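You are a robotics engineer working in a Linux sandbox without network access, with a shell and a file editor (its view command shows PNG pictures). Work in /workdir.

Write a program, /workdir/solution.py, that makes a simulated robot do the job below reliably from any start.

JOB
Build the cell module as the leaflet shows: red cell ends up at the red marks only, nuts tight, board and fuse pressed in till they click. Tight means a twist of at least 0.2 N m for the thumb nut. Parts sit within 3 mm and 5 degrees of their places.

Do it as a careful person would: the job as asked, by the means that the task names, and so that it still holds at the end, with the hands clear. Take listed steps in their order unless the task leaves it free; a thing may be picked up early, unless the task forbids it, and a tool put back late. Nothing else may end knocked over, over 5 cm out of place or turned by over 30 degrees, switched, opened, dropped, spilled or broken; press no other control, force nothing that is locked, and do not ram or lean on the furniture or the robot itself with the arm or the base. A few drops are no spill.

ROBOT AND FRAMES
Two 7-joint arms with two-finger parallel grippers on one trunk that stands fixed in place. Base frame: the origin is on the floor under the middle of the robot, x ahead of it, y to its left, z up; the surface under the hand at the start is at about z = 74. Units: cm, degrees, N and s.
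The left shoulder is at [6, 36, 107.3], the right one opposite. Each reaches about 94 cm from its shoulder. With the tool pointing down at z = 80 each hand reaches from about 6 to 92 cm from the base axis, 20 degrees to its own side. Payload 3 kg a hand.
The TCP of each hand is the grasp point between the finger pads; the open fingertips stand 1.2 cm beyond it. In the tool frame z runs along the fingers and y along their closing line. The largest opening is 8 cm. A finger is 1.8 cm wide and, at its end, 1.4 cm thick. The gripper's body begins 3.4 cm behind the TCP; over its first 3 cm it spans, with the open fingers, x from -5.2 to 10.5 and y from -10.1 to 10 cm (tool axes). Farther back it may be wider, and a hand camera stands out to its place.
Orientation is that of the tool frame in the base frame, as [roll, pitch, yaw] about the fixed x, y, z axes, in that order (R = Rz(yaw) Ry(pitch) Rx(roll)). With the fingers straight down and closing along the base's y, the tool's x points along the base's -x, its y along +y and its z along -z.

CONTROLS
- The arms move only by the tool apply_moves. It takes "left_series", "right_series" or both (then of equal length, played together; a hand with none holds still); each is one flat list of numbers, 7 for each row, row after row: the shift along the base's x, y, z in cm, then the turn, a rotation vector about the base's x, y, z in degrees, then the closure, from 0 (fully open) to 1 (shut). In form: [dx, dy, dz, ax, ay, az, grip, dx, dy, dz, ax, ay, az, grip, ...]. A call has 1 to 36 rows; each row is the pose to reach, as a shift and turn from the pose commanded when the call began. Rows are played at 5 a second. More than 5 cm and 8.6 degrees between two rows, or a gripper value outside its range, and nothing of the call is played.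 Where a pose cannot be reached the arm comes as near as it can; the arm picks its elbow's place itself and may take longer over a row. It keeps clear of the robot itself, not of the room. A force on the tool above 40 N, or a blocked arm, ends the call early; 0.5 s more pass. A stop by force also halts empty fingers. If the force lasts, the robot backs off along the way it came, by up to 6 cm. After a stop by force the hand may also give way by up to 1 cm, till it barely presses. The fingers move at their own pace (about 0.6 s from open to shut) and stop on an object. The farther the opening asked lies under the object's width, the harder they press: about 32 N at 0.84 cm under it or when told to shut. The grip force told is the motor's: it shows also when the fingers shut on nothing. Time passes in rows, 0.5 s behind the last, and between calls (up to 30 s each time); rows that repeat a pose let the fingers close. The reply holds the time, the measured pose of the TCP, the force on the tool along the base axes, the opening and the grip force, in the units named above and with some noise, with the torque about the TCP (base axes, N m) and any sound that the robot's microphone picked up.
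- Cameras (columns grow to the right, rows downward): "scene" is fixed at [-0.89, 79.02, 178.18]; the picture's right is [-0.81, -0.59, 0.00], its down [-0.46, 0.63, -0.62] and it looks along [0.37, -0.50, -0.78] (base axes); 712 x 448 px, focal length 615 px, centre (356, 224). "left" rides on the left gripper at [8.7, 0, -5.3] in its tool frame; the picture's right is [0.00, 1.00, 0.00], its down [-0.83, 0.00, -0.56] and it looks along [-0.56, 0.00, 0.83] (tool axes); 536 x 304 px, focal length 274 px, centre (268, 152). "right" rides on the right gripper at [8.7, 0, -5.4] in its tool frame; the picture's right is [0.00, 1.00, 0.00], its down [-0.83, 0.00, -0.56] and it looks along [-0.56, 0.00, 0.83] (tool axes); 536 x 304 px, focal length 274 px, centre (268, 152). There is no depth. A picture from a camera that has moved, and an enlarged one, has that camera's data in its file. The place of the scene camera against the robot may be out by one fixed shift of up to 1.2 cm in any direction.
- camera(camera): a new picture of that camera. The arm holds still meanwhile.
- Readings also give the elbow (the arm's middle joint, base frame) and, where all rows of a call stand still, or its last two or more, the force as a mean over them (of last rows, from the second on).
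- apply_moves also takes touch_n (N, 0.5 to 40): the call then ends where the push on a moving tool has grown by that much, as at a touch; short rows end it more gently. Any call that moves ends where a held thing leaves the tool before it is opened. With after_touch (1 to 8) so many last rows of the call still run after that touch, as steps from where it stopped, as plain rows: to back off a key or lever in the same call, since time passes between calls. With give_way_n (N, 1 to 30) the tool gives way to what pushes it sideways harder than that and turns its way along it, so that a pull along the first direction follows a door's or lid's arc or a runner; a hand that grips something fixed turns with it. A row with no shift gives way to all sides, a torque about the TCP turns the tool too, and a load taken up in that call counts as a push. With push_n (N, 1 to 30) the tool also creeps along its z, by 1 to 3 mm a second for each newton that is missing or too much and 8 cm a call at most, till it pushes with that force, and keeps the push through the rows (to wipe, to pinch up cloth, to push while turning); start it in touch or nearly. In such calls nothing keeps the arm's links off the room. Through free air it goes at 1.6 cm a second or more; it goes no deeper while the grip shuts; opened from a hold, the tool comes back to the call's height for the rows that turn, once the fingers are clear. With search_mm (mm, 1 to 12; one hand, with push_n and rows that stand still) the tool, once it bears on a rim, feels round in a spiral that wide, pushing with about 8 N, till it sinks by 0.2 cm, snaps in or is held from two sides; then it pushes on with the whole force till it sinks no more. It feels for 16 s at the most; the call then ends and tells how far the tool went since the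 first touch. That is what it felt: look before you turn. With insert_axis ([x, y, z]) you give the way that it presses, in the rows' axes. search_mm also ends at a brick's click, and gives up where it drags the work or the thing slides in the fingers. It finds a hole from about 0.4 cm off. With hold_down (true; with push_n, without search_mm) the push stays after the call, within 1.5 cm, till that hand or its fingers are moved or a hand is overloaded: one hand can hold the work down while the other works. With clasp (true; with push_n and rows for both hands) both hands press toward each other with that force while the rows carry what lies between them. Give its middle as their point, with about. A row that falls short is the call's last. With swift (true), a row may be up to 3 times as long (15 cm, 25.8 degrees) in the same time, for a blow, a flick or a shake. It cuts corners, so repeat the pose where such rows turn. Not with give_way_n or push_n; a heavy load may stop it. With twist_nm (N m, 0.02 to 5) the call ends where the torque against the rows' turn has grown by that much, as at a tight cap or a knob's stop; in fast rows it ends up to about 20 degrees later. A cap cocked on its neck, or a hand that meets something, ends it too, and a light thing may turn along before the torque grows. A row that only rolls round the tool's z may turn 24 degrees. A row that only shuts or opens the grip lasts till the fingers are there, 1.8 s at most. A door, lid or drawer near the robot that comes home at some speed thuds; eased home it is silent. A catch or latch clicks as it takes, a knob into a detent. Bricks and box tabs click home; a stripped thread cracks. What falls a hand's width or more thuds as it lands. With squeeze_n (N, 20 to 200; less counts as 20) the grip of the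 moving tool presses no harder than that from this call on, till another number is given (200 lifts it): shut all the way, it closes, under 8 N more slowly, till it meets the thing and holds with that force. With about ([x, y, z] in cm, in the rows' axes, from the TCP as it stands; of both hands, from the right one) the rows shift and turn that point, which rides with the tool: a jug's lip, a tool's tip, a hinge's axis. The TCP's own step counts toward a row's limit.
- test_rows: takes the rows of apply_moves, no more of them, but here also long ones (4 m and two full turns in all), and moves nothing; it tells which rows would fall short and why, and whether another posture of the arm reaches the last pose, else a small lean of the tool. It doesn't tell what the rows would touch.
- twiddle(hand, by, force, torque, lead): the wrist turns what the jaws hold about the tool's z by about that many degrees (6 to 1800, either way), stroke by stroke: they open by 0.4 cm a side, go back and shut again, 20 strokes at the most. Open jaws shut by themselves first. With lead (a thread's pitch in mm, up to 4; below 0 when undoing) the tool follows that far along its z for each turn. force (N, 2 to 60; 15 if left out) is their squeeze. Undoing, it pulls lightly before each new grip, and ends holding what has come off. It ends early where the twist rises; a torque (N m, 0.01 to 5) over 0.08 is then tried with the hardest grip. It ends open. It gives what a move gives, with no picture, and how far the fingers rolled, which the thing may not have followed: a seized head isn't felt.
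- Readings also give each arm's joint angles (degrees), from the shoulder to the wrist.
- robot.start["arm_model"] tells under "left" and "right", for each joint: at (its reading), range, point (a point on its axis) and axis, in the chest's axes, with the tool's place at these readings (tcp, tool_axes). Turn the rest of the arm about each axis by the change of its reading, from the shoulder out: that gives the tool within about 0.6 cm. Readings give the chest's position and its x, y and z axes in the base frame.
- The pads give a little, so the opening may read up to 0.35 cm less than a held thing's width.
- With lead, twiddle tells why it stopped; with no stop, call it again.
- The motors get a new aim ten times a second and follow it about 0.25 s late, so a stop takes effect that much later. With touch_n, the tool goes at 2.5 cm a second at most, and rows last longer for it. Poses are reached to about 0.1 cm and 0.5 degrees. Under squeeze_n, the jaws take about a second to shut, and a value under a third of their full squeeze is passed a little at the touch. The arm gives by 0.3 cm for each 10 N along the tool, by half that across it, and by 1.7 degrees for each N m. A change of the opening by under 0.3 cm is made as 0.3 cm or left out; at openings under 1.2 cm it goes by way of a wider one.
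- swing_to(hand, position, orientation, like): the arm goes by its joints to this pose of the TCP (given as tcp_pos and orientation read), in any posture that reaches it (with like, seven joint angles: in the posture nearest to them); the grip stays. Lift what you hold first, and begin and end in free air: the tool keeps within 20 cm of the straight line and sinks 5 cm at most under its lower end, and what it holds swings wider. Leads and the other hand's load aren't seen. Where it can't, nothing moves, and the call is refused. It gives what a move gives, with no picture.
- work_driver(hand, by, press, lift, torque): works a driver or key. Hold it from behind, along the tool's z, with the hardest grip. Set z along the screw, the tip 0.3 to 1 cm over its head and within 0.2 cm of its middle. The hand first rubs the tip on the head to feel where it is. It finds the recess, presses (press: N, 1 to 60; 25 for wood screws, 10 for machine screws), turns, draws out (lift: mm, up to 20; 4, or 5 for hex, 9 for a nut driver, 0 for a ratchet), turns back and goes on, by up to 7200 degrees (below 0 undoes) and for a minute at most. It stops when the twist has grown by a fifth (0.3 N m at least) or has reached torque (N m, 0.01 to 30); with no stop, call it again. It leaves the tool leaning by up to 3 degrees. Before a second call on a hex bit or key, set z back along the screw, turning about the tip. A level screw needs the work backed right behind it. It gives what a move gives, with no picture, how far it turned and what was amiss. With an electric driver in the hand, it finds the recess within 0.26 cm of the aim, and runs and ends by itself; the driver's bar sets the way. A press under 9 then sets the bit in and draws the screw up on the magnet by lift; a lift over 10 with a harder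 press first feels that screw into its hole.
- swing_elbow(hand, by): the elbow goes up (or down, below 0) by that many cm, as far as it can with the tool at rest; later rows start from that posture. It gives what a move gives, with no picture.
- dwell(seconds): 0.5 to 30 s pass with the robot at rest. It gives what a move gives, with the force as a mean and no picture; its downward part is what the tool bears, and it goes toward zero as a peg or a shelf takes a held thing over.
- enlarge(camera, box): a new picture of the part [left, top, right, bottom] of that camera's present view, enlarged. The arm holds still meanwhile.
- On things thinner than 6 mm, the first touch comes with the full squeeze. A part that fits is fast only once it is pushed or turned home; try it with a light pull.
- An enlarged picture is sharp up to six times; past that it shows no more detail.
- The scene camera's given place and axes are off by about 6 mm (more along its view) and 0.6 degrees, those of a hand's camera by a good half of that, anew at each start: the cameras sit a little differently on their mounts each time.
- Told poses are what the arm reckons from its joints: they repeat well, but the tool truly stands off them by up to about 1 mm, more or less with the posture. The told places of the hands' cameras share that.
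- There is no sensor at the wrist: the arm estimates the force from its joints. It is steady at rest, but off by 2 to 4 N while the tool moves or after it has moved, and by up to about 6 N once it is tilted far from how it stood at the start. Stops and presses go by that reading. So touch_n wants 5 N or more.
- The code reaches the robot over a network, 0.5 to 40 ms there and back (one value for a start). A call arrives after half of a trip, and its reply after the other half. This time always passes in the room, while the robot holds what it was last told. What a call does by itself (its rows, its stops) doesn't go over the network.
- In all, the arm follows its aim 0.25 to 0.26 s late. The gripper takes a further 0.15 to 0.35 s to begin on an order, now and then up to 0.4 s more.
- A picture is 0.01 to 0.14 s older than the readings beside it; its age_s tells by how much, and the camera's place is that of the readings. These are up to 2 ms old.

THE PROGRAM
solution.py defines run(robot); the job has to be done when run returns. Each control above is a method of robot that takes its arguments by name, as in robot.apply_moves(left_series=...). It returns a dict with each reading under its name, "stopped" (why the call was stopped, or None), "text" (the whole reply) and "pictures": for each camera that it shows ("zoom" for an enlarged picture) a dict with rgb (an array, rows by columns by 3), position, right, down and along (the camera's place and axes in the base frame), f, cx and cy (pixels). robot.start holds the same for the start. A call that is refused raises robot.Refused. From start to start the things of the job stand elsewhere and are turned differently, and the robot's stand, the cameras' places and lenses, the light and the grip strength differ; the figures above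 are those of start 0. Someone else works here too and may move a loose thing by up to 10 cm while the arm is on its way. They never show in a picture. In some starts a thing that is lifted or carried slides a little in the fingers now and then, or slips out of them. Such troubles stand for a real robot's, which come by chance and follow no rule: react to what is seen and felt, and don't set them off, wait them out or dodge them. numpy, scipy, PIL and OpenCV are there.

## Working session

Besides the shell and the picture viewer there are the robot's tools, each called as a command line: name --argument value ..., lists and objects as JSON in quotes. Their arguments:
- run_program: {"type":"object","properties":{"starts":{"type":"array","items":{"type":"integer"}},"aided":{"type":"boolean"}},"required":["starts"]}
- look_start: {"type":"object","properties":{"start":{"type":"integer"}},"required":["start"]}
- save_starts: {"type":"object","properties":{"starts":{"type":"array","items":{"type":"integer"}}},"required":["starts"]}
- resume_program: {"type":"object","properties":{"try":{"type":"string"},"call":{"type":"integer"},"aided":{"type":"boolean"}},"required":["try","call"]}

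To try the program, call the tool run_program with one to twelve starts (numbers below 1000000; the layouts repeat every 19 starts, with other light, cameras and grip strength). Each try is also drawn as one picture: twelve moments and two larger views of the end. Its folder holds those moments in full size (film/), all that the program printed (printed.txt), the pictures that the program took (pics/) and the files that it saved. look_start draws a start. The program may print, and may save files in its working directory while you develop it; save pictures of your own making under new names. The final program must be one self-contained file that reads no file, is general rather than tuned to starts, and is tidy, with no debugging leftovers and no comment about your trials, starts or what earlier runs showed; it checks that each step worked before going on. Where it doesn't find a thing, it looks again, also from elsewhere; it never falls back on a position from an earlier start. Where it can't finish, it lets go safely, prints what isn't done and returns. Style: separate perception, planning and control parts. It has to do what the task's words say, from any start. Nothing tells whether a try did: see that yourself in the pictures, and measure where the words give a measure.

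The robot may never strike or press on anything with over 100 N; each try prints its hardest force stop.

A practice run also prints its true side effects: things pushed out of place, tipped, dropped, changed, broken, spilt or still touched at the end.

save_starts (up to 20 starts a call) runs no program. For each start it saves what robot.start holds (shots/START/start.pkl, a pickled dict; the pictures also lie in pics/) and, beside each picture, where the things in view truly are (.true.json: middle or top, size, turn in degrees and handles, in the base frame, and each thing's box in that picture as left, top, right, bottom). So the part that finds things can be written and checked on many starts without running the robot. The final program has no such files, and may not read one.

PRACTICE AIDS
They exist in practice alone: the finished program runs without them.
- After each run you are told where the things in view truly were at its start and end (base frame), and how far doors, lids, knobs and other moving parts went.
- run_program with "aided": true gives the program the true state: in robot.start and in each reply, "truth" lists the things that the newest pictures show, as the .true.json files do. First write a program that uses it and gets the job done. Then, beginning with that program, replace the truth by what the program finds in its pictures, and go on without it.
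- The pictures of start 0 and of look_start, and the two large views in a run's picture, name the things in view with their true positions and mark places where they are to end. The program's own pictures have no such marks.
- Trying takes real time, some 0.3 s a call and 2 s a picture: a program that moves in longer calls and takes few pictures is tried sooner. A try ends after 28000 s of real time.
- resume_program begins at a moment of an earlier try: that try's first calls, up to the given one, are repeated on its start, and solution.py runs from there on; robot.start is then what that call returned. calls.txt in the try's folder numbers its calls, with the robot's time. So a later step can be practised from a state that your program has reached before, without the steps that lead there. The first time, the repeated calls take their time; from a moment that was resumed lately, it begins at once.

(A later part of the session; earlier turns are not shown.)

View /workdir/v/m0.png

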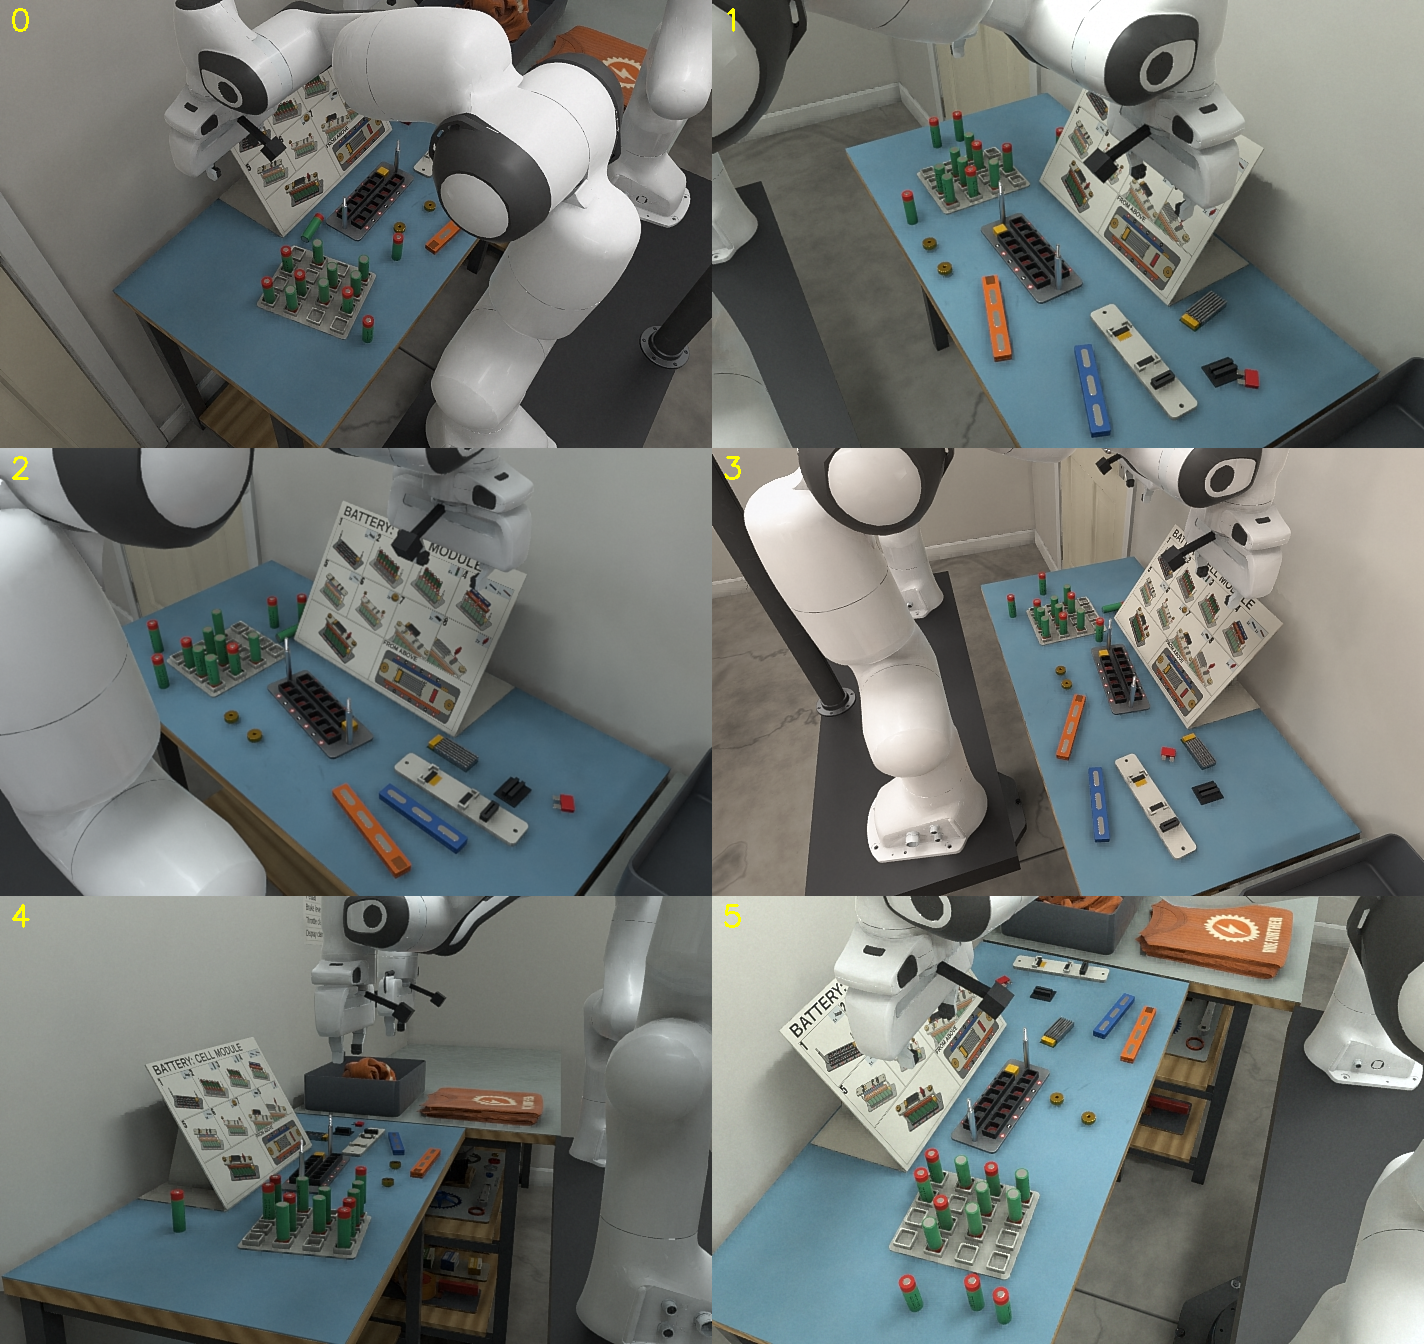

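View /workdir/v/m1.png

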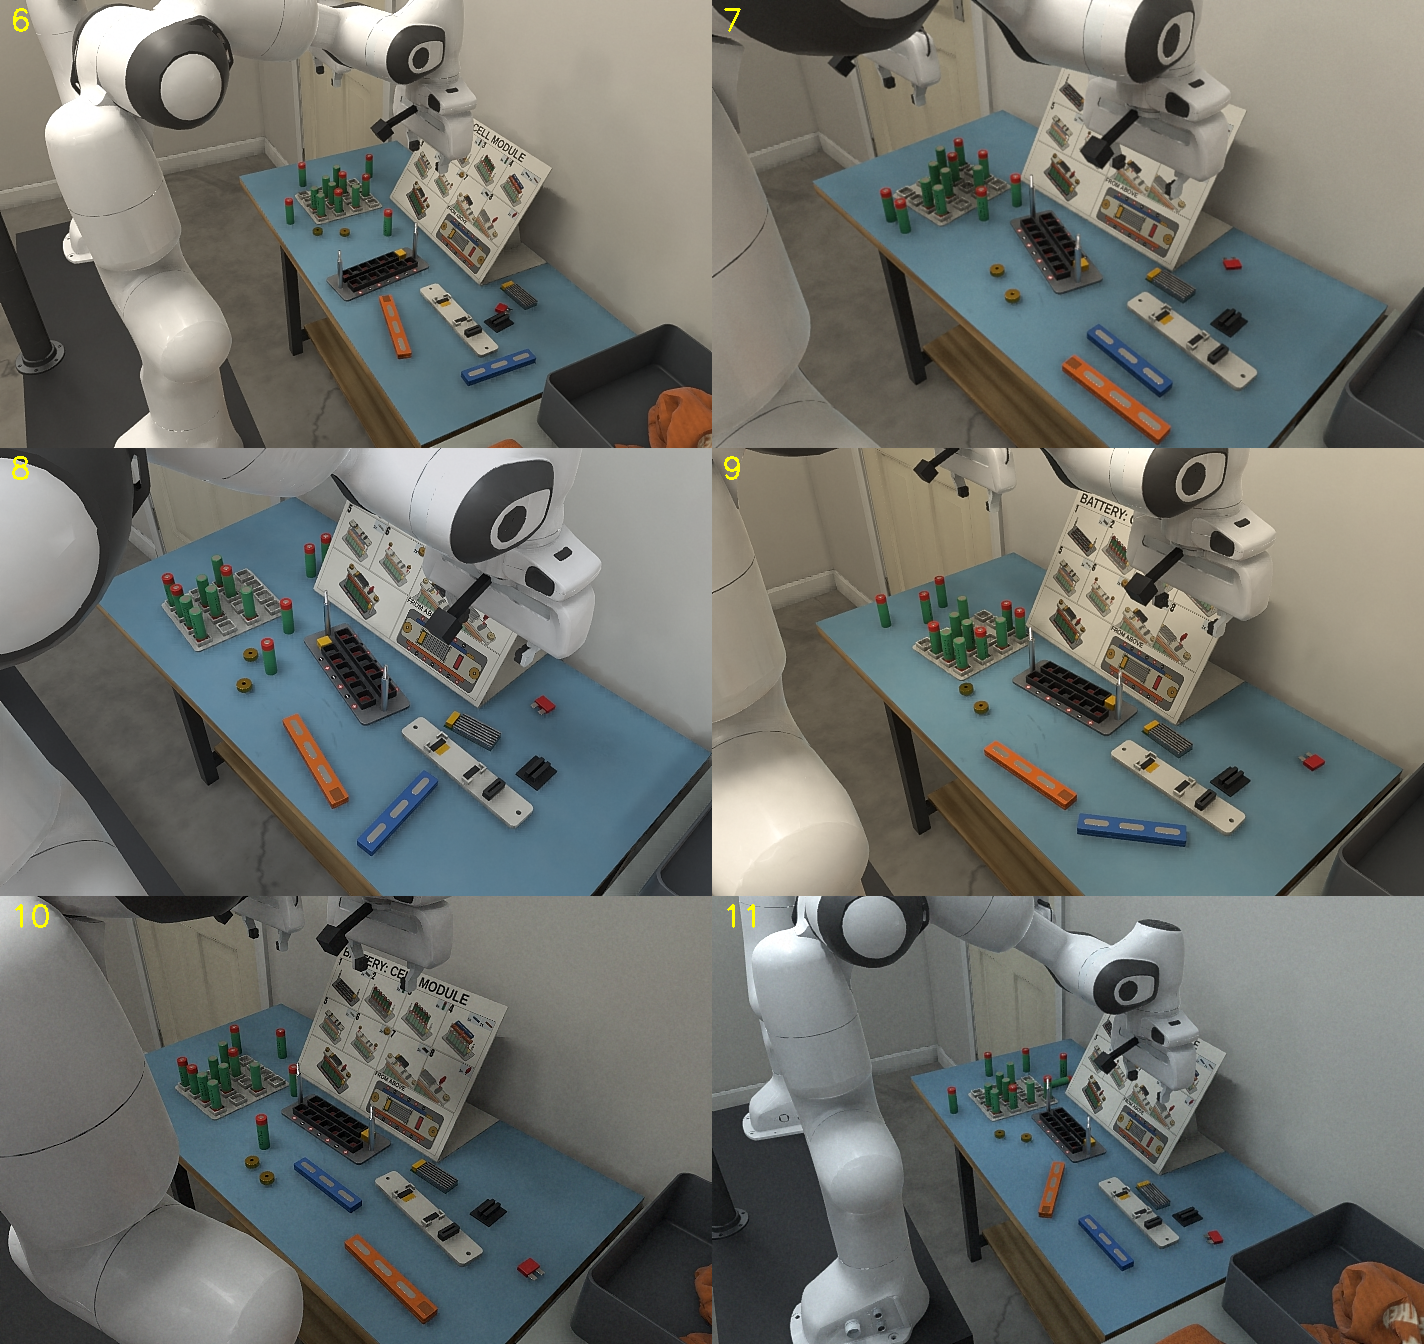

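View /workdir/v/m2.png

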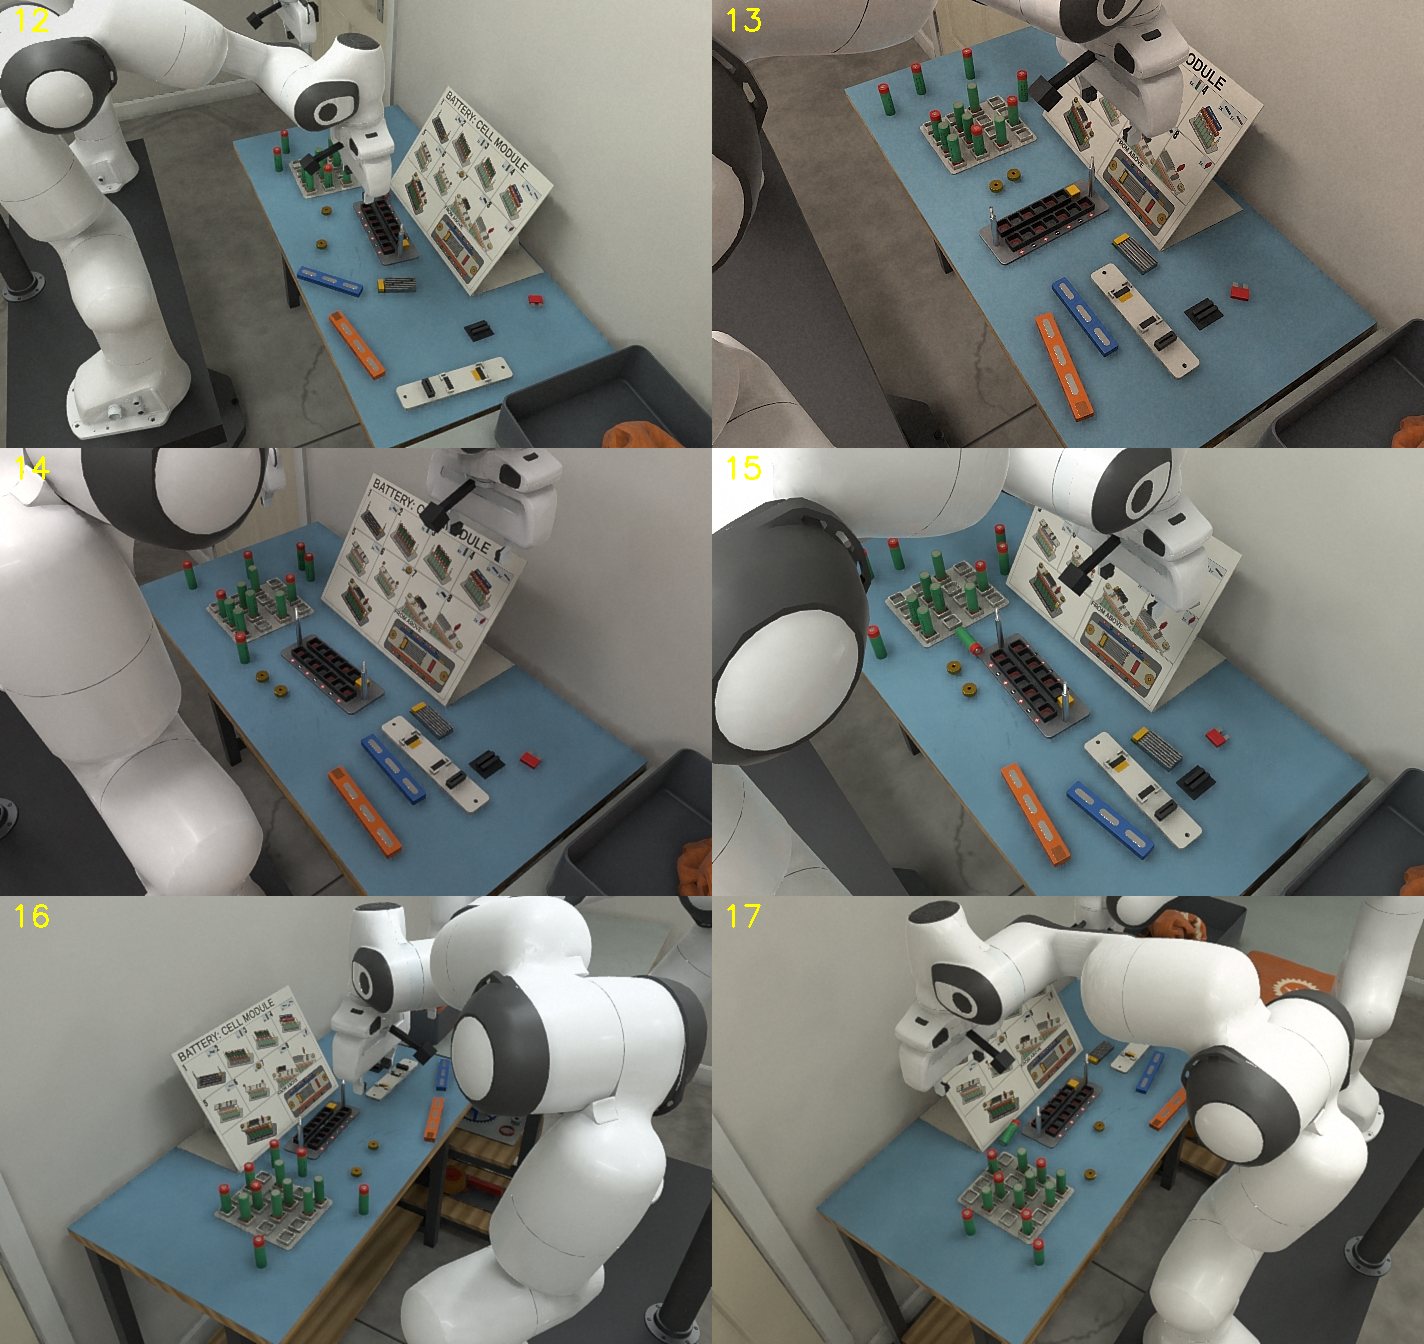

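```bash
cd /workdir; mkdir -p dev; cat > dev/lib0.py <<'E'
import numpy as np, cv2, pickle, json
from scipy.spatial.transform import Rotation as Rot
def Rof(o): return Rot.from_euler('xyz',o,degrees=True).as_matrix()
def Rz(a): return Rot.from_euler('z',a,degrees=True).as_matrix()
def Ry(a): return Rot.from_euler('y',a,degrees=True).as_matrix()
def Rx(a): return Rot.from_euler('x',a,degrees=True).as_matrix()
DOWN=np.diag([-1.,1,-1])
class Arm:
    def __init__(s,robot,side):
        s.r=robot;s.side=side;st=robot.start
        s.p=np.array(st[side+'_tcp_pos'],float);s.R=Rof(st[side+'_orientation']);s.g=0
    def go(s,p,R=None,g=None,step=4.5,**kw):
        p=np.array(p,float);R=s.R if R is None else R; g=s.g if g is None else g
        rv=Rot.from_matrix(R@s.R.T).as_rotvec(degrees=True);d=p-s.p
        n=int(max(1,np.ceil(np.linalg.norm(d)/step),np.ceil(np.linalg.norm(rv)/8)))
        rows=[]
        for i in range(1,n+1): rows+=list(d*i/n)+list(rv*i/n)+[g]
        o=s.r.apply_moves(**{s.side+'_series':[float(x) for x in rows]},**kw)
        s.p=p;s.R=R;s.g=g
        if o['stopped']: print('STOP',o['stopped']); s.p=np.array(o[s.side+'_tcp_pos']);s.R=Rof(o[s.side+'_orientation'])
        return o
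    def view(s,target,dist,yaw=0,pitch=0):
        R=Rz(yaw)@Ry(pitch)@DOWN
        al=R@np.array([-.56,0,.83]);c=np.array(target)-al*dist
        return s.go(c-R@np.array([8.7,0,-5.3]),R)
E
cat dev/lib0.py > solution.py; cat >> solution.py <<'E'
def run(robot):
    L=Arm(robot,'left');R=Arm(robot,'right')
    print(robot.start.get('truth'))
    L.go([40,40,112])
    o=R.view([72,0,88],36,0,-15)
    print(o['text']); print(o.keys(), o['pictures'].keys())
    o=robot.camera(camera='right'); print(o['text'])
    for x in (110,215,320):
        for y in (40,115,190):
            o=robot.enlarge(camera='right',box=[x,y,x+120,y+85])
    print(o['text'],{k:(v if k!='rgb' else v.shape) for k,v in o['pictures']['zoom'].items()})
    R.view([54,0,76],26,0,20)
    o=robot.camera(camera='right')
    robot.enlarge(camera='right',box=[134,76,402,228])
    robot.enlarge(camera='right',box=[134,100,268,200])
    robot.enlarge(camera='right',box=[268,100,402,200])
    R.view([52,-25,74],36,0,25)
    o=robot.camera(camera='right')
    robot.enlarge(camera='right',box=[134,76,402,228])
    robot.camera(camera='scene')
E
```

```text
(no output)
```

run_program --starts '[1]' --aided true

```text
start 1: the program ran to its end; ended at 8 s after 21 calls; force stops 0; side effects: none; picture: runs/003_start1/film.png
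truly, at the start (base frame, cm): battery base middle [54.0, 0.0, 79.4], turned 91.0 degrees; battery cell middle [57.5, 29.0, 77.9], turned 90.0 degrees; battery cell middle [47.5, 25.0, 77.9], turned 137.0 degrees; battery cell middle [62.5, 25.0, 77.9], turned -176.0 degrees; battery cell middle [52.5, 29.0, 77.9], turned -129.0 degrees; battery cell middle [59.1, 43.3, 77.5], turned -158.0 degrees; battery cell middle [57.5, 21.0, 77.9], turned -35.0 degrees; battery cell middle [52.5, 21.0, 77.9], turned 12.0 degrees; battery cell middle [53.5, 43.3, 77.5], turned -65.0 degrees; battery cell middle [47.5, 21.0, 77.9], turned 106.0 degrees; battery cell middle [75.6, 25.3, 77.5], turned 111.0 degrees; battery cell middle [52.5, 25.0, 77.9], turned -160.0 degrees; battery cell middle [39.1, 20.3, 77.5], turned 106.0 degrees; battery cell middle [57.5, 33.0, 77.9], turned -66.0 degrees; long contact strip middle [42.2, -10.5, 74.7], turned -109.0 degrees; short contact strip middle [48.1, -30.3, 74.7], turned 67.0 degrees
truly, at the end (base frame, cm): battery base middle [54.0, 0.0, 79.4], turned 91.0 degrees; battery cell middle [57.5, 29.0, 77.9], turned 90.0 degrees; battery cell middle [47.5, 25.0, 77.9], turned 137.0 degrees; battery cell middle [62.5, 25.0, 77.9], turned -176.0 degrees; battery cell middle [52.5, 29.0, 77.9], turned -129.0 degrees; battery cell middle [59.1, 43.3, 77.5], turned -158.0 degrees; battery cell middle [57.5, 21.0, 77.9], turned -35.0 degrees; battery cell middle [52.5, 21.0, 77.9], turned 12.0 degrees; battery cell middle [53.5, 43.3, 77.5], turned -65.0 degrees; battery cell middle [47.5, 21.0, 77.9], turned 106.0 degrees; battery cell middle [75.6, 25.3, 77.5], turned 111.0 degrees; battery cell middle [52.5, 25.0, 77.9],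 turned -160.0 degrees; battery cell middle [39.1, 20.3, 77.5], turned 106.0 degrees; battery cell middle [57.5, 33.0, 77.9], turned -66.0 degrees; long contact strip middle [42.2, -10.5, 74.7], turned -109.0 degrees; short contact strip middle [48.1, -30.3, 74.7], turned 67.0 degrees
centre': [47.5, 21.0, 77.9], 'size': [2.1, 2.1, 7.0], 'yaw': 106.0, 'tilt': 180, 'foot_top_z': [74.4, 81.4]}, {'name': 'battery cell', 'centre': [75.6, 25.3, 77.5], 'size': [2.1, 2.1, 7.0], 'yaw': 111.0, 'tilt': 0, 'foot_top_z': [74.0, 81.0]}, {'name': 'battery cell', 'centre': [52.5, 25.0, 77.9], 'size': [2.1, 2.1, 7.0], 'yaw': -160.0, 'tilt': 180, 'foot_top_z': [74.4, 81.4]}, {'name': 'battery cell', 'centre': [39.1, 20.3, 77.5], 'size': [2.1, 2.1, 7.0], 'yaw': 106.0, 'tilt': 0, 'foot_top_z': [74.0, 81.0]}, {'name': 'battery cell', 'centre': [57.5, 33.0, 77.9], 'size': [2.1, 2.1, 7.0], 'yaw': -66.0, 'tilt': 180, 'foot_top_z': [74.4, 81.4]}, {'name': 'long contact strip', 'centre': [42.2, -10.5, 74.7], 'size': [17.6, 2.7, 1.4], 'yaw': -109.0, 'tilt': 0, 'foot_top_z': [74.0, 75.4]}, {'name': 'short contact strip', 'centre': [48.1, -30.3, 74.7], 'size': [15.1, 2.7, 1.4], 'yaw': 67.0, 'tilt': 0, 'foot_top_z': [74.0, 75.4]}]
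time_s: 3.7
left_tcp_pos: [40.0, 39.95, 111.98]
left_orientation: [180.0, 0.0, -180.0]
left_wrist_force: [-2.5, -0.9, -0.1]
left_moment: [-0.03, -0.22, -0.07]
left_grip_width: 8.0
left_finger_force: 0.0
left_joint angles: [2.0, -39.7, -7.3, 147.7, -4.9, 71.8, -2.0]
left_elbow: [-7.79, 37.52, 136.92]
right_tcp_pos: [54.57, 0.01, 108.78]
right_orientation: [180.0, 14.9, 179.9]
right_wrist_force: [1.8, -0.5, -0.8]
right_moment: [0.05, 0.2, -0.14]
right_grip_width: 8.0
right_finger_force: 0.0
right_joint angles: [19.7, 3.5, 19.2, 115.3, -13.6, 50.6, 46.5]
right_elbow: [14.21, -30.21, 138.39]
right joints allow a turn about the tool's z of: [70.0, -250.0]
chest position: [0.02, -0.02, 107.3]
chest axes: [[1.0, 0.0, -0.0001], [0.0, 1.0, 0.0002], [0.0001, -0.0002, 1.0]]
dict_keys(['stopped', 'text', 'time_s', 'left_tcp_pos', 'left_orientation', 'left_wrist_force', 'left_moment', 'left_grip_width', 'left_finger_force', 'left_joint angles', 'left_elbow', 'right_tcp_pos', 'right_orientation', 'right_wrist_force', 'right_moment', 'right_grip_width', 'right_finger_force', 'right_joint angles', 'right_elbow', "right joints allow a turn about the tool's z of", 'chest position', 'chest axes', 'truth', 'pictures']) dict_keys([])
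taken
3.58 times; it has an f, cx and cy of its own {'position': array([4.4840e+01, 7.0000e-02, 1.1171e+02]), 'right': array([-0.0016,  1.    ,  0.0019]), 'down': array([ 6.539e-01, -5.000e-04,  7.565e-01]), 'along': array([ 0.7565,  0.0024, -0.6539]), 'f': 978.0, 'cx': -132.6, 'cy': -135.9, 'age_s': 0.071, 'rgb': (304, 536, 3)}
```

```bash
cd /workdir; ls -R runs/003_start1 | head -80; cat runs/003_start1/calls.txt | cut -c1-200
```

```text
runs/003_start1:
calls.txt
film
film.png
pics
printed.txt
solution.py

runs/003_start1/film:
00_0s.png
01_0s.png
02_6s.png
03_6s.png
04_6s.png
05_6s.png
06_8s.png
07_8s.png
08_8s.png
09_8s.png
10_8s.png
11_8s.png

runs/003_start1/pics:
000_left.json
000_left.png
000_right.json
000_right.png
000_scene.json
000_scene.png
003_right.json
003_right.png
004_zoom.json
004_zoom.png
005_zoom.json
005_zoom.png
006_zoom.json
006_zoom.png
007_zoom.json
007_zoom.png
008_zoom.json
008_zoom.png
009_zoom.json
009_zoom.png
010_zoom.json
010_zoom.png
011_zoom.json
011_zoom.png
012_zoom.json
012_zoom.png
015_right.json
015_right.png
016_zoom.json
016_zoom.png
017_zoom.json
017_zoom.png
018_zoom.json
018_zoom.png
020_right.json
020_right.png
021_zoom.json
021_zoom.png
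022_scene.json
022_scene.png
1 1.7 s apply_moves
2 3.7 s apply_moves
3 3.7 s camera
4 3.7 s enlarge
5 3.7 s enlarge
6 3.8 s enlarge
7 3.8 s enlarge
8 3.8 s enlarge
9 3.9 s enlarge
10 3.9 s enlarge
11 3.9 s enlarge
12 3.9 s enlarge
13 5.6 s apply_moves
14 5.6 s camera
15 5.7 s enlarge
16 5.7 s enlarge
17 5.7 s enlarge
18 7.5 s apply_moves
19 7.5 s camera
20 7.5 s enlarge
21 7.5 s camera
```

```bash
cd /workdir; cat > dev/mont.py <<'E'
import sys,cv2,numpy as np
# usage: mont.py out cols scale files...
out=sys.argv[1];cols=int(sys.argv[2]);sc=float(sys.argv[3]);fs=sys.argv[4:]
ims=[]
for f in fs:
    rot=f.endswith('@'); f=f.rstrip('@')
    im=cv2.imread(f)
    if rot: im=im[::-1,::-1].copy()
    im=cv2.resize(im,None,fx=sc,fy=sc,interpolation=cv2.INTER_CUBIC if sc>=1 else cv2.INTER_AREA)
    cv2.putText(im,f.split('/')[-1][:-4],(4,14),0,0.45,(0,255,255),1); ims.append(im)
H=max(i.shape[0] for i in ims);W=max(i.shape[1] for i in ims)
rows=-(-len(ims)//cols);M=np.zeros((rows*H,cols*W,3),np.uint8)
for k,i in enumerate(ims): M[k//cols*H:k//cols*H+i.shape[0],k%cols*W:k%cols*W+i.shape[1]]=i
cv2.imwrite(out,M)
E
p=runs/003_start1/pics; python3 dev/mont.py v/a.png 3 1 $p/012_zoom.png@ $p/009_zoom.png@ $p/006_zoom.png@ $p/011_zoom.png@ $p/008_zoom.png@ $p/005_zoom.png@ $p/010_zoom.png@ $p/007_zoom.png@ $p/004_zoom.png@
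python3 dev/mont.py v/b.png 3 1 $p/003_right.png@ $p/015_right.png@ $p/016_zoom.png@ $p/017_zoom.png@ $p/018_zoom.png@ $p/020_right.png@ $p/021_zoom.png@
```

```text
(no output)
```

View /workdir/v/a.png

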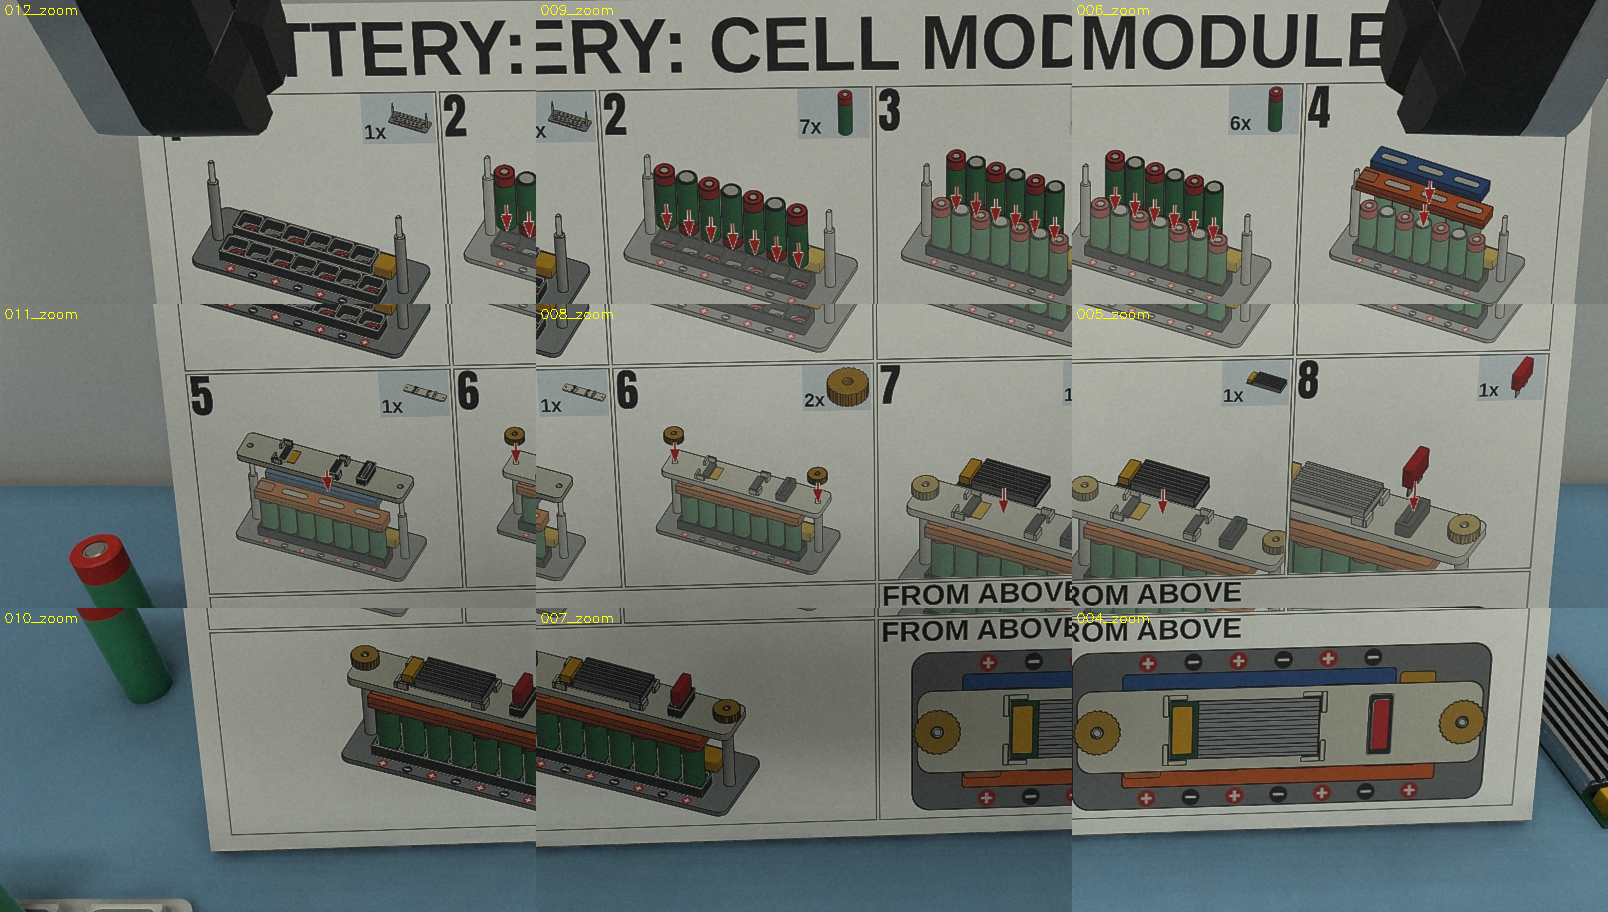

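View /workdir/v/b.png

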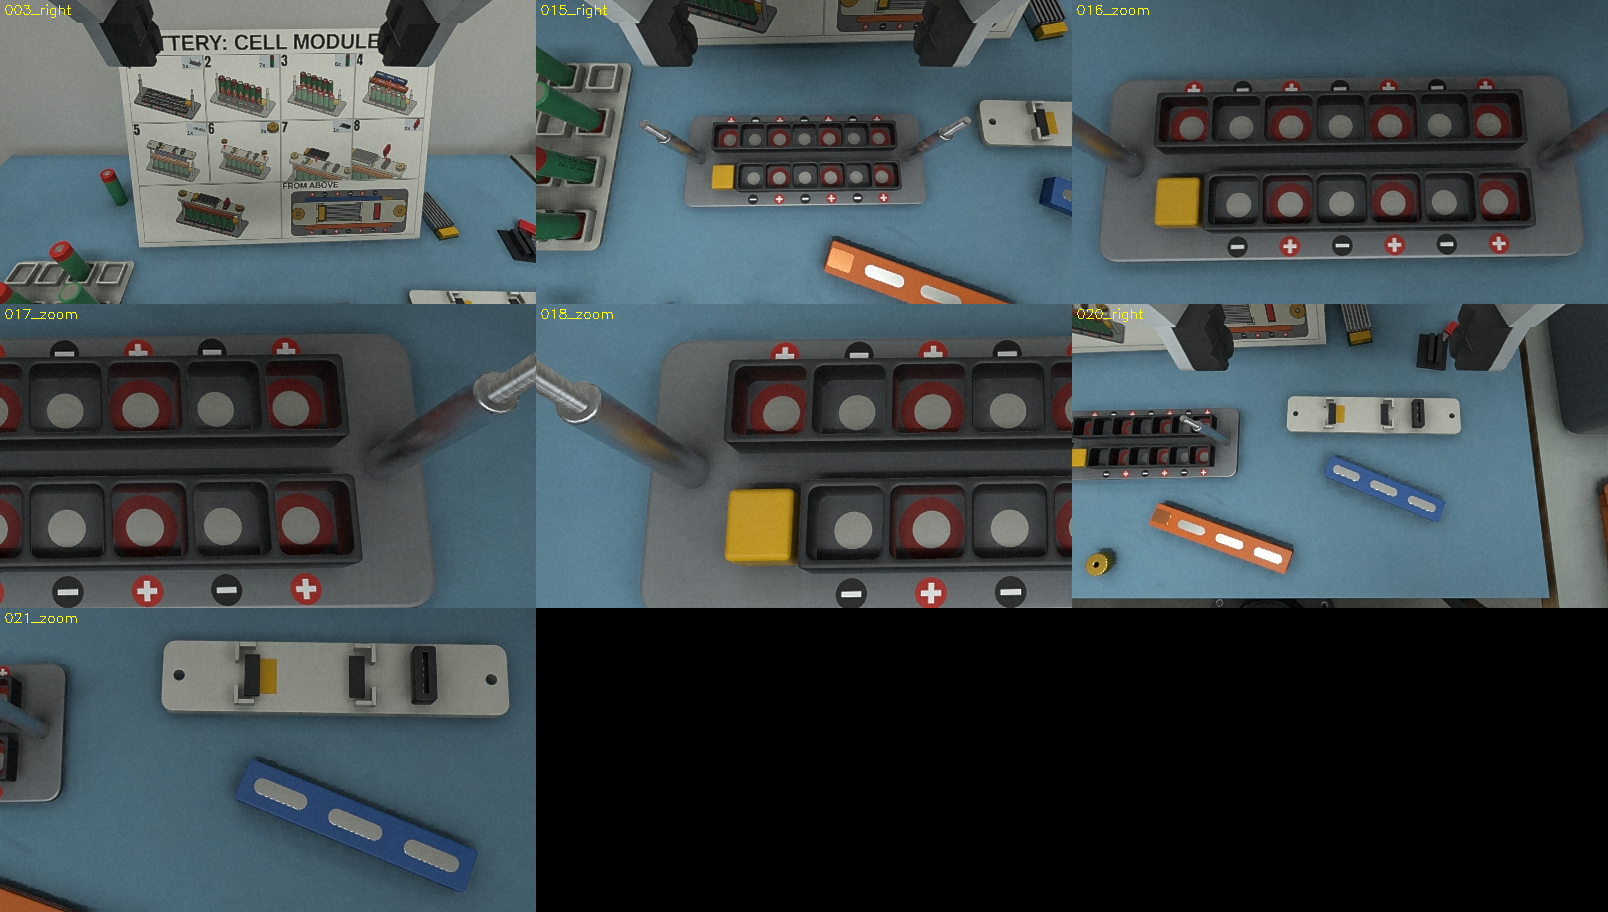

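```bash
cd /workdir; python3 - <<'E'
import sys; sys.path.insert(0,'dev')
from lib0 import *
ims=[]
for i in range(19):
    d=pickle.load(open(f'/workdir/shots/{i}/start.pkl','rb'))
    s=''
    for a in('left','right'):
        R=np.array(d['arm_model'][a]['tool_axes']).T;p=np.array(d[a+'_tcp_pos']);c=d['pictures'][a]
        s+=f"{np.round(R.T@(c['position']-p),2)} {np.round(R.T@c['along'],4)} {np.round(R.T@c['right'],4)} | "
    print(i,s)
    ims.append(d['pictures']['left']['rgb'][220:304,80:460,::-1])
cv2.imwrite('v/a.png',np.hstack([np.vstack(ims[:6]),np.vstack(ims[6:12]),np.vstack(ims[12:18])]))
E
cat dev/lib0.py > solution.py; cat >> solution.py <<'E'
def run(robot):
    L=Arm(robot,'left');R=Arm(robot,'right')
    seen={}
    def Z(k=2,c=(268,152),cam='right'):
        o=robot.enlarge(camera=cam,box=[c[0]-268/k,c[1]-152/k,c[0]+268/k,c[1]+152/k])
        for t in o['truth']:
            if t['name']!='battery cell': seen[(t['name'],tuple(t['centre']))]=t
    def Zp(P,k,cam='right'):
        c=robot.camera(camera=cam)['pictures'][cam]
        d=np.array(P)-c['position'];u=c['cx']+c['f']*d@c['right']/(d@c['along']);v=c['cy']+c['f']*d@c['down']/(d@c['along'])
        Z(k,(u,v),cam)
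    L.go([40,40,112])
    R.view([72,-12,92],26,0,-5); Z(2.5)
    R.view([66,-8,80],26,0,-5); Z(2.5)
    # base from several sides
    for yaw,pitch in((0,25),(0,-12),(-60,-5),(-100,0),(50,0)):
        R.view([54,0,77],27,yaw,pitch); Z(1.6)
    R.go([45,-25,100],DOWN)
    for yaw,pitch in((0,30),(0,-15),(-80,-10),(60,-10)):
        R.view([58.5,-26,75],22,yaw,pitch); Z(1.5)
    for yaw,pitch in((0,30),(0,-15),(60,-10)):
        R.view([70,-31,75],22,yaw,pitch); Z(1.5)
    R.go([45,-15,100],DOWN)
    for yaw,pitch in((0,30),(0,-10)):
        R.view([40,10,75],20,yaw,pitch); Z(3)
    R.go([45,-15,100],Rz(0)@DOWN)
    L.go([45,15,100],Rz(-90)@Ry(-40)@DOWN)
    Z(1.3,cam='left')
    R.go([45,-15,100],Rz(90)@DOWN)
    Z(1.3,cam='left')
    for t in seen.values(): print(t)
E
```

```text
0 [ 8.8   0.1  -5.41] [-0.5615 -0.0011  0.8275] [4.0e-04 1.0e+00 1.7e-03] | [ 8.56  0.03 -5.32] [-0.5613 -0.001   0.8276] [5.0e-04 1.0e+00 1.6e-03] | 
1 [ 8.83 -0.03 -5.42] [-5.631e-01  6.000e-04  8.264e-01] [ 0.0011  1.     -0.    ] | [ 8.61  0.07 -5.33] [-5.634e-01  6.000e-04  8.261e-01] [ 1.2e-03  1.0e+00 -1.0e-04] | 
2 [ 8.5   0.06 -5.42] [-5.621e-01  1.000e-04  8.270e-01] [7.e-04 1.e+00 3.e-04] | [ 8.66 -0.12 -5.3 ] [-5.624e-01  4.000e-04  8.269e-01] [8.e-04 1.e+00 1.e-04] | 
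3 [ 8.3   0.04 -5.17] [-0.5617 -0.      0.8273] [-3.e-04  1.e+00 -2.e-04] | [ 8.66 -0.1  -5.32] [-0.5617  0.      0.8274] [-2.e-04  1.e+00 -1.e-04] | 
4 [ 8.51 -0.04 -5.4 ] [-5.623e-01 -3.000e-04  8.269e-01] [-7.e-04  1.e+00 -1.e-04] | [ 8.72 -0.05 -5.34] [-5.621e-01 -6.000e-04  8.270e-01] [-8.e-04  1.e+00  2.e-04] | 
5 [ 8.63  0.18 -5.39] [-5.619e-01  5.000e-04  8.273e-01] [ 8.e-04  1.e+00 -1.e-04] | [ 8.59 -0.05 -5.32] [-5.616e-01  4.000e-04  8.274e-01] [ 8.e-04  1.e+00 -0.e+00] | 
6 [ 8.53  0.12 -5.4 ] [-5.626e-01 -5.000e-04  8.268e-01] [5.e-04 1.e+00 9.e-04] | [ 8.52 -0.12 -5.19] [-5.625e-01 -4.000e-04  8.268e-01] [6.e-04 1.e+00 1.e-03] | 
7 [ 8.77 -0.08 -5.39] [-5.627e-01  8.000e-04  8.267e-01] [ 0.     1.    -0.001] | [ 8.68  0.06 -5.33] [-0.5627  0.0009  0.8267] [ 1.e-04  1.e+00 -1.e-03] | 
8 [ 8.56 -0.09 -5.39] [-5.616e-01  4.000e-04  8.274e-01] [0.0021 1.     0.001 ] | [ 8.77 -0.06 -5.33] [-5.616e-01  1.000e-04  8.274e-01] [1.7e-03 1.0e+00 9.0e-04] | 
9 [ 8.84  0.07 -5.43] [-5.622e-01  2.000e-04  8.271e-01] [6.e-04 1.e+00 1.e-04] | [ 8.58  0.07 -5.31] [-5.623e-01 -3.000e-04  8.269e-01] [3.e-04 1.e+00 5.e-04] | 
10 [ 8.64 -0.17 -5.44] [-5.640e-01 -7.000e-04  8.258e-01] [-5.e-04  1.e+00  4.e-04] | [ 8.78  0.05 -5.32] [-5.640e-01 -5.000e-04  8.259e-01] [-6.e-04  1.e+00  2.e-04] | 
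11 [ 8.77 -0.11 -5.44] [-0.5617  0.002   0.8273] [ 6.0e-04  1.0e+00 -1.9e-03] | [ 8.69  0.08 -5.33] [-0.562   0.0015  0.8272] [ 7.0e-04  1.0e+00 -1.4e-03] | 
12 [ 8.52 -0.08 -5.41] [-5.623e-01  3.000e-04  8.269e-01] [-8.e-04  1.e+00 -9.e-04] | [ 8.73 -0.06 -5.35] [-5.624e-01  5.000e-04  8.268e-01] [-6.e-04  1.e+00 -1.e-03] | 
13 [ 8.7   0.18 -5.41] [-5.622e-01 -3.000e-04  8.270e-01] [2.e-04 1.e+00 4.e-04] | [ 8.53 -0.04 -5.35] [-5.624e-01 -2.000e-04  8.268e-01] [5.e-04 1.e+00 6.e-04] | 
14 [ 8.52  0.1  -5.42] [-0.5624  0.0013  0.8268] [ 2.e-03  1.e+00 -2.e-04] | [ 8.65 -0.14 -5.31] [-0.5622  0.0012  0.827 ] [ 1.9e-03  1.0e+00 -2.0e-04] | 
15 [ 8.75 -0.12 -5.41] [-5.634e-01 -4.000e-04  8.261e-01] [-0.e+00  1.e+00  4.e-04] | [ 8.67  0.08 -5.34] [-5.634e-01 -3.000e-04  8.262e-01] [-1.e-04  1.e+00  4.e-04] | 
16 [ 8.79 -0.04 -5.4 ] [-5.618e-01 -5.000e-04  8.272e-01] [-1.e-04  1.e+00  5.e-04] | [ 8.62  0.1  -5.31] [-5.620e-01 -5.000e-04  8.272e-01] [0.e+00 1.e+00 5.e-04] | 
17 [ 8.5  -0.11 -5.43] [-5.621e-01 -8.000e-04  8.271e-01] [-0.e+00  1.e+00  9.e-04] | [ 8.77 -0.05 -5.34] [-0.5618 -0.0009  0.8272] [-2.e-04  1.e+00  9.e-04] | 
18 [ 8.79 -0.02 -5.42] [-5.616e-01  6.000e-04  8.275e-01] [-5.0e-04  1.0e+00 -1.1e-03] | [ 8.65  0.06 -5.33] [-5.618e-01  7.000e-04  8.272e-01] [-5.0e-04  1.0e+00 -1.2e-03] | 
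```

View /workdir/v/a.png

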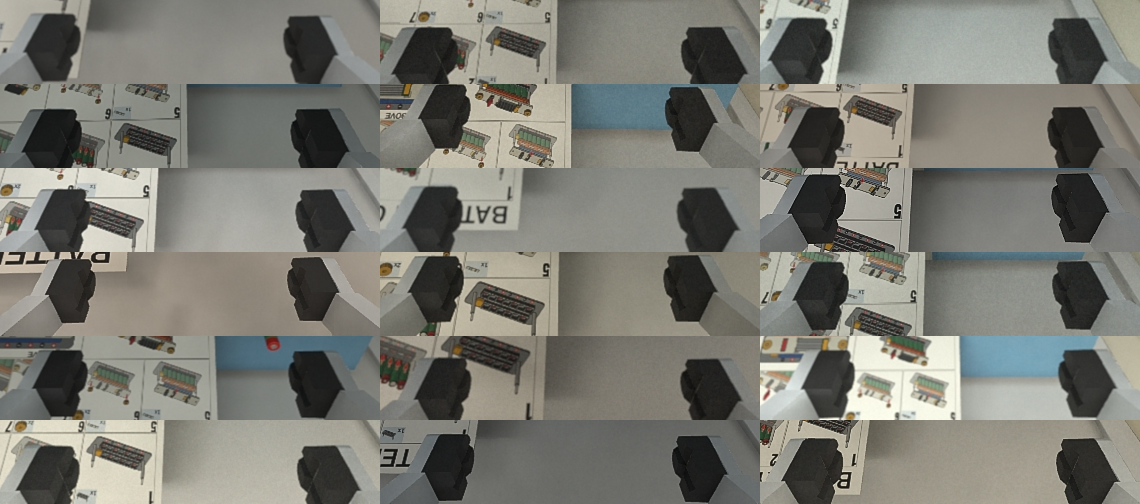

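run_program --starts '[1]' --aided true

```text
start 1: the program ran to its end; ended at 52 s after 40 calls; force stops 0; side effects: none; picture: runs/004_start1/film.png
truly, at the start (base frame, cm): battery base middle [54.0, 0.0, 79.4], turned 91.0 degrees; battery cell middle [57.5, 29.0, 77.9], turned 90.0 degrees; battery cell middle [47.5, 25.0, 77.9], turned 137.0 degrees; battery cell middle [62.5, 25.0, 77.9], turned -176.0 degrees; battery cell middle [52.5, 29.0, 77.9], turned -129.0 degrees; battery cell middle [59.1, 43.3, 77.5], turned -158.0 degrees; battery cell middle [57.5, 21.0, 77.9], turned -35.0 degrees; battery cell middle [52.5, 21.0, 77.9], turned 12.0 degrees; battery cell middle [53.5, 43.3, 77.5], turned -65.0 degrees; battery cell middle [47.5, 21.0, 77.9], turned 106.0 degrees; battery cell middle [75.6, 25.3, 77.5], turned 111.0 degrees; battery cell middle [52.5, 25.0, 77.9], turned -160.0 degrees; battery cell middle [39.1, 20.3, 77.5], turned 106.0 degrees; battery cell middle [57.5, 33.0, 77.9], turned -66.0 degrees; long contact strip middle [42.2, -10.5, 74.7], turned -109.0 degrees; short contact strip middle [48.1, -30.3, 74.7], turned 67.0 degrees
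truly, at the end (base frame, cm): battery base middle [54.0, 0.0, 79.4], turned 91.0 degrees; battery cell middle [57.5, 29.0, 77.9], turned 90.0 degrees; battery cell middle [47.5, 25.0, 77.9], turned 137.0 degrees; battery cell middle [62.5, 25.0, 77.9], turned -176.0 degrees; battery cell middle [52.5, 29.0, 77.9], turned -129.0 degrees; battery cell middle [59.1, 43.3, 77.5], turned -158.0 degrees; battery cell middle [57.5, 21.0, 77.9], turned -35.0 degrees; battery cell middle [52.5, 21.0, 77.9], turned 12.0 degrees; battery cell middle [53.5, 43.3, 77.5], turned -65.0 degrees; battery cell middle [47.5, 21.0, 77.9], turned 106.0 degrees; battery cell middle [75.6, 25.3, 77.5], turned 111.0 degrees; battery cell middle [52.5, 25.0, 77.9], turned -160.0 degrees; battery cell middle [39.1, 20.3, 77.5], turned 106.0 degrees; battery cell middle [57.5, 33.0, 77.9], turned -66.0 degrees; long contact strip middle [42.2, -10.5, 74.7], turned -109.0 degrees; short contact strip middle [48.1, -30.3, 74.7], turned 67.0 degrees
{'name': 'battery base', 'centre': [54.0, 0.0, 79.4], 'size': [23.2, 9.2, 10.8], 'yaw': 91.0, 'tilt': 0, 'foot_top_z': [74.0, 84.8]}
{'name': 'long contact strip', 'centre': [42.2, -10.5, 74.7], 'size': [17.6, 2.7, 1.4], 'yaw': -109.0, 'tilt': 0, 'foot_top_z': [74.0, 75.4]}
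{'name': 'short contact strip', 'centre': [48.1, -30.3, 74.7], 'size': [15.1, 2.7, 1.4], 'yaw': 67.0, 'tilt': 0, 'foot_top_z': [74.0, 75.4]}
```

```bash
cd /workdir; p=runs/004_start1/pics; ls $p/*zoom.png | wc -l; f=($(ls $p/*zoom.png)); python3 dev/mont.py v/a.png 3 1 ${f[0]}@ ${f[1]}@ ${f[2]}@ ${f[3]}@ ${f[4]}@ ${f[5]}@ ${f[6]}@ ${f[7]}@ ${f[8]}@;  python3 dev/mont.py v/b.png 3 1 ${f[9]}@ ${f[10]}@ ${f[11]}@ ${f[12]}@ ${f[13]}@ ${f[14]}@ ${f[15]}@ ${f[16]}@ ${f[17]}@
```

```text
18
```

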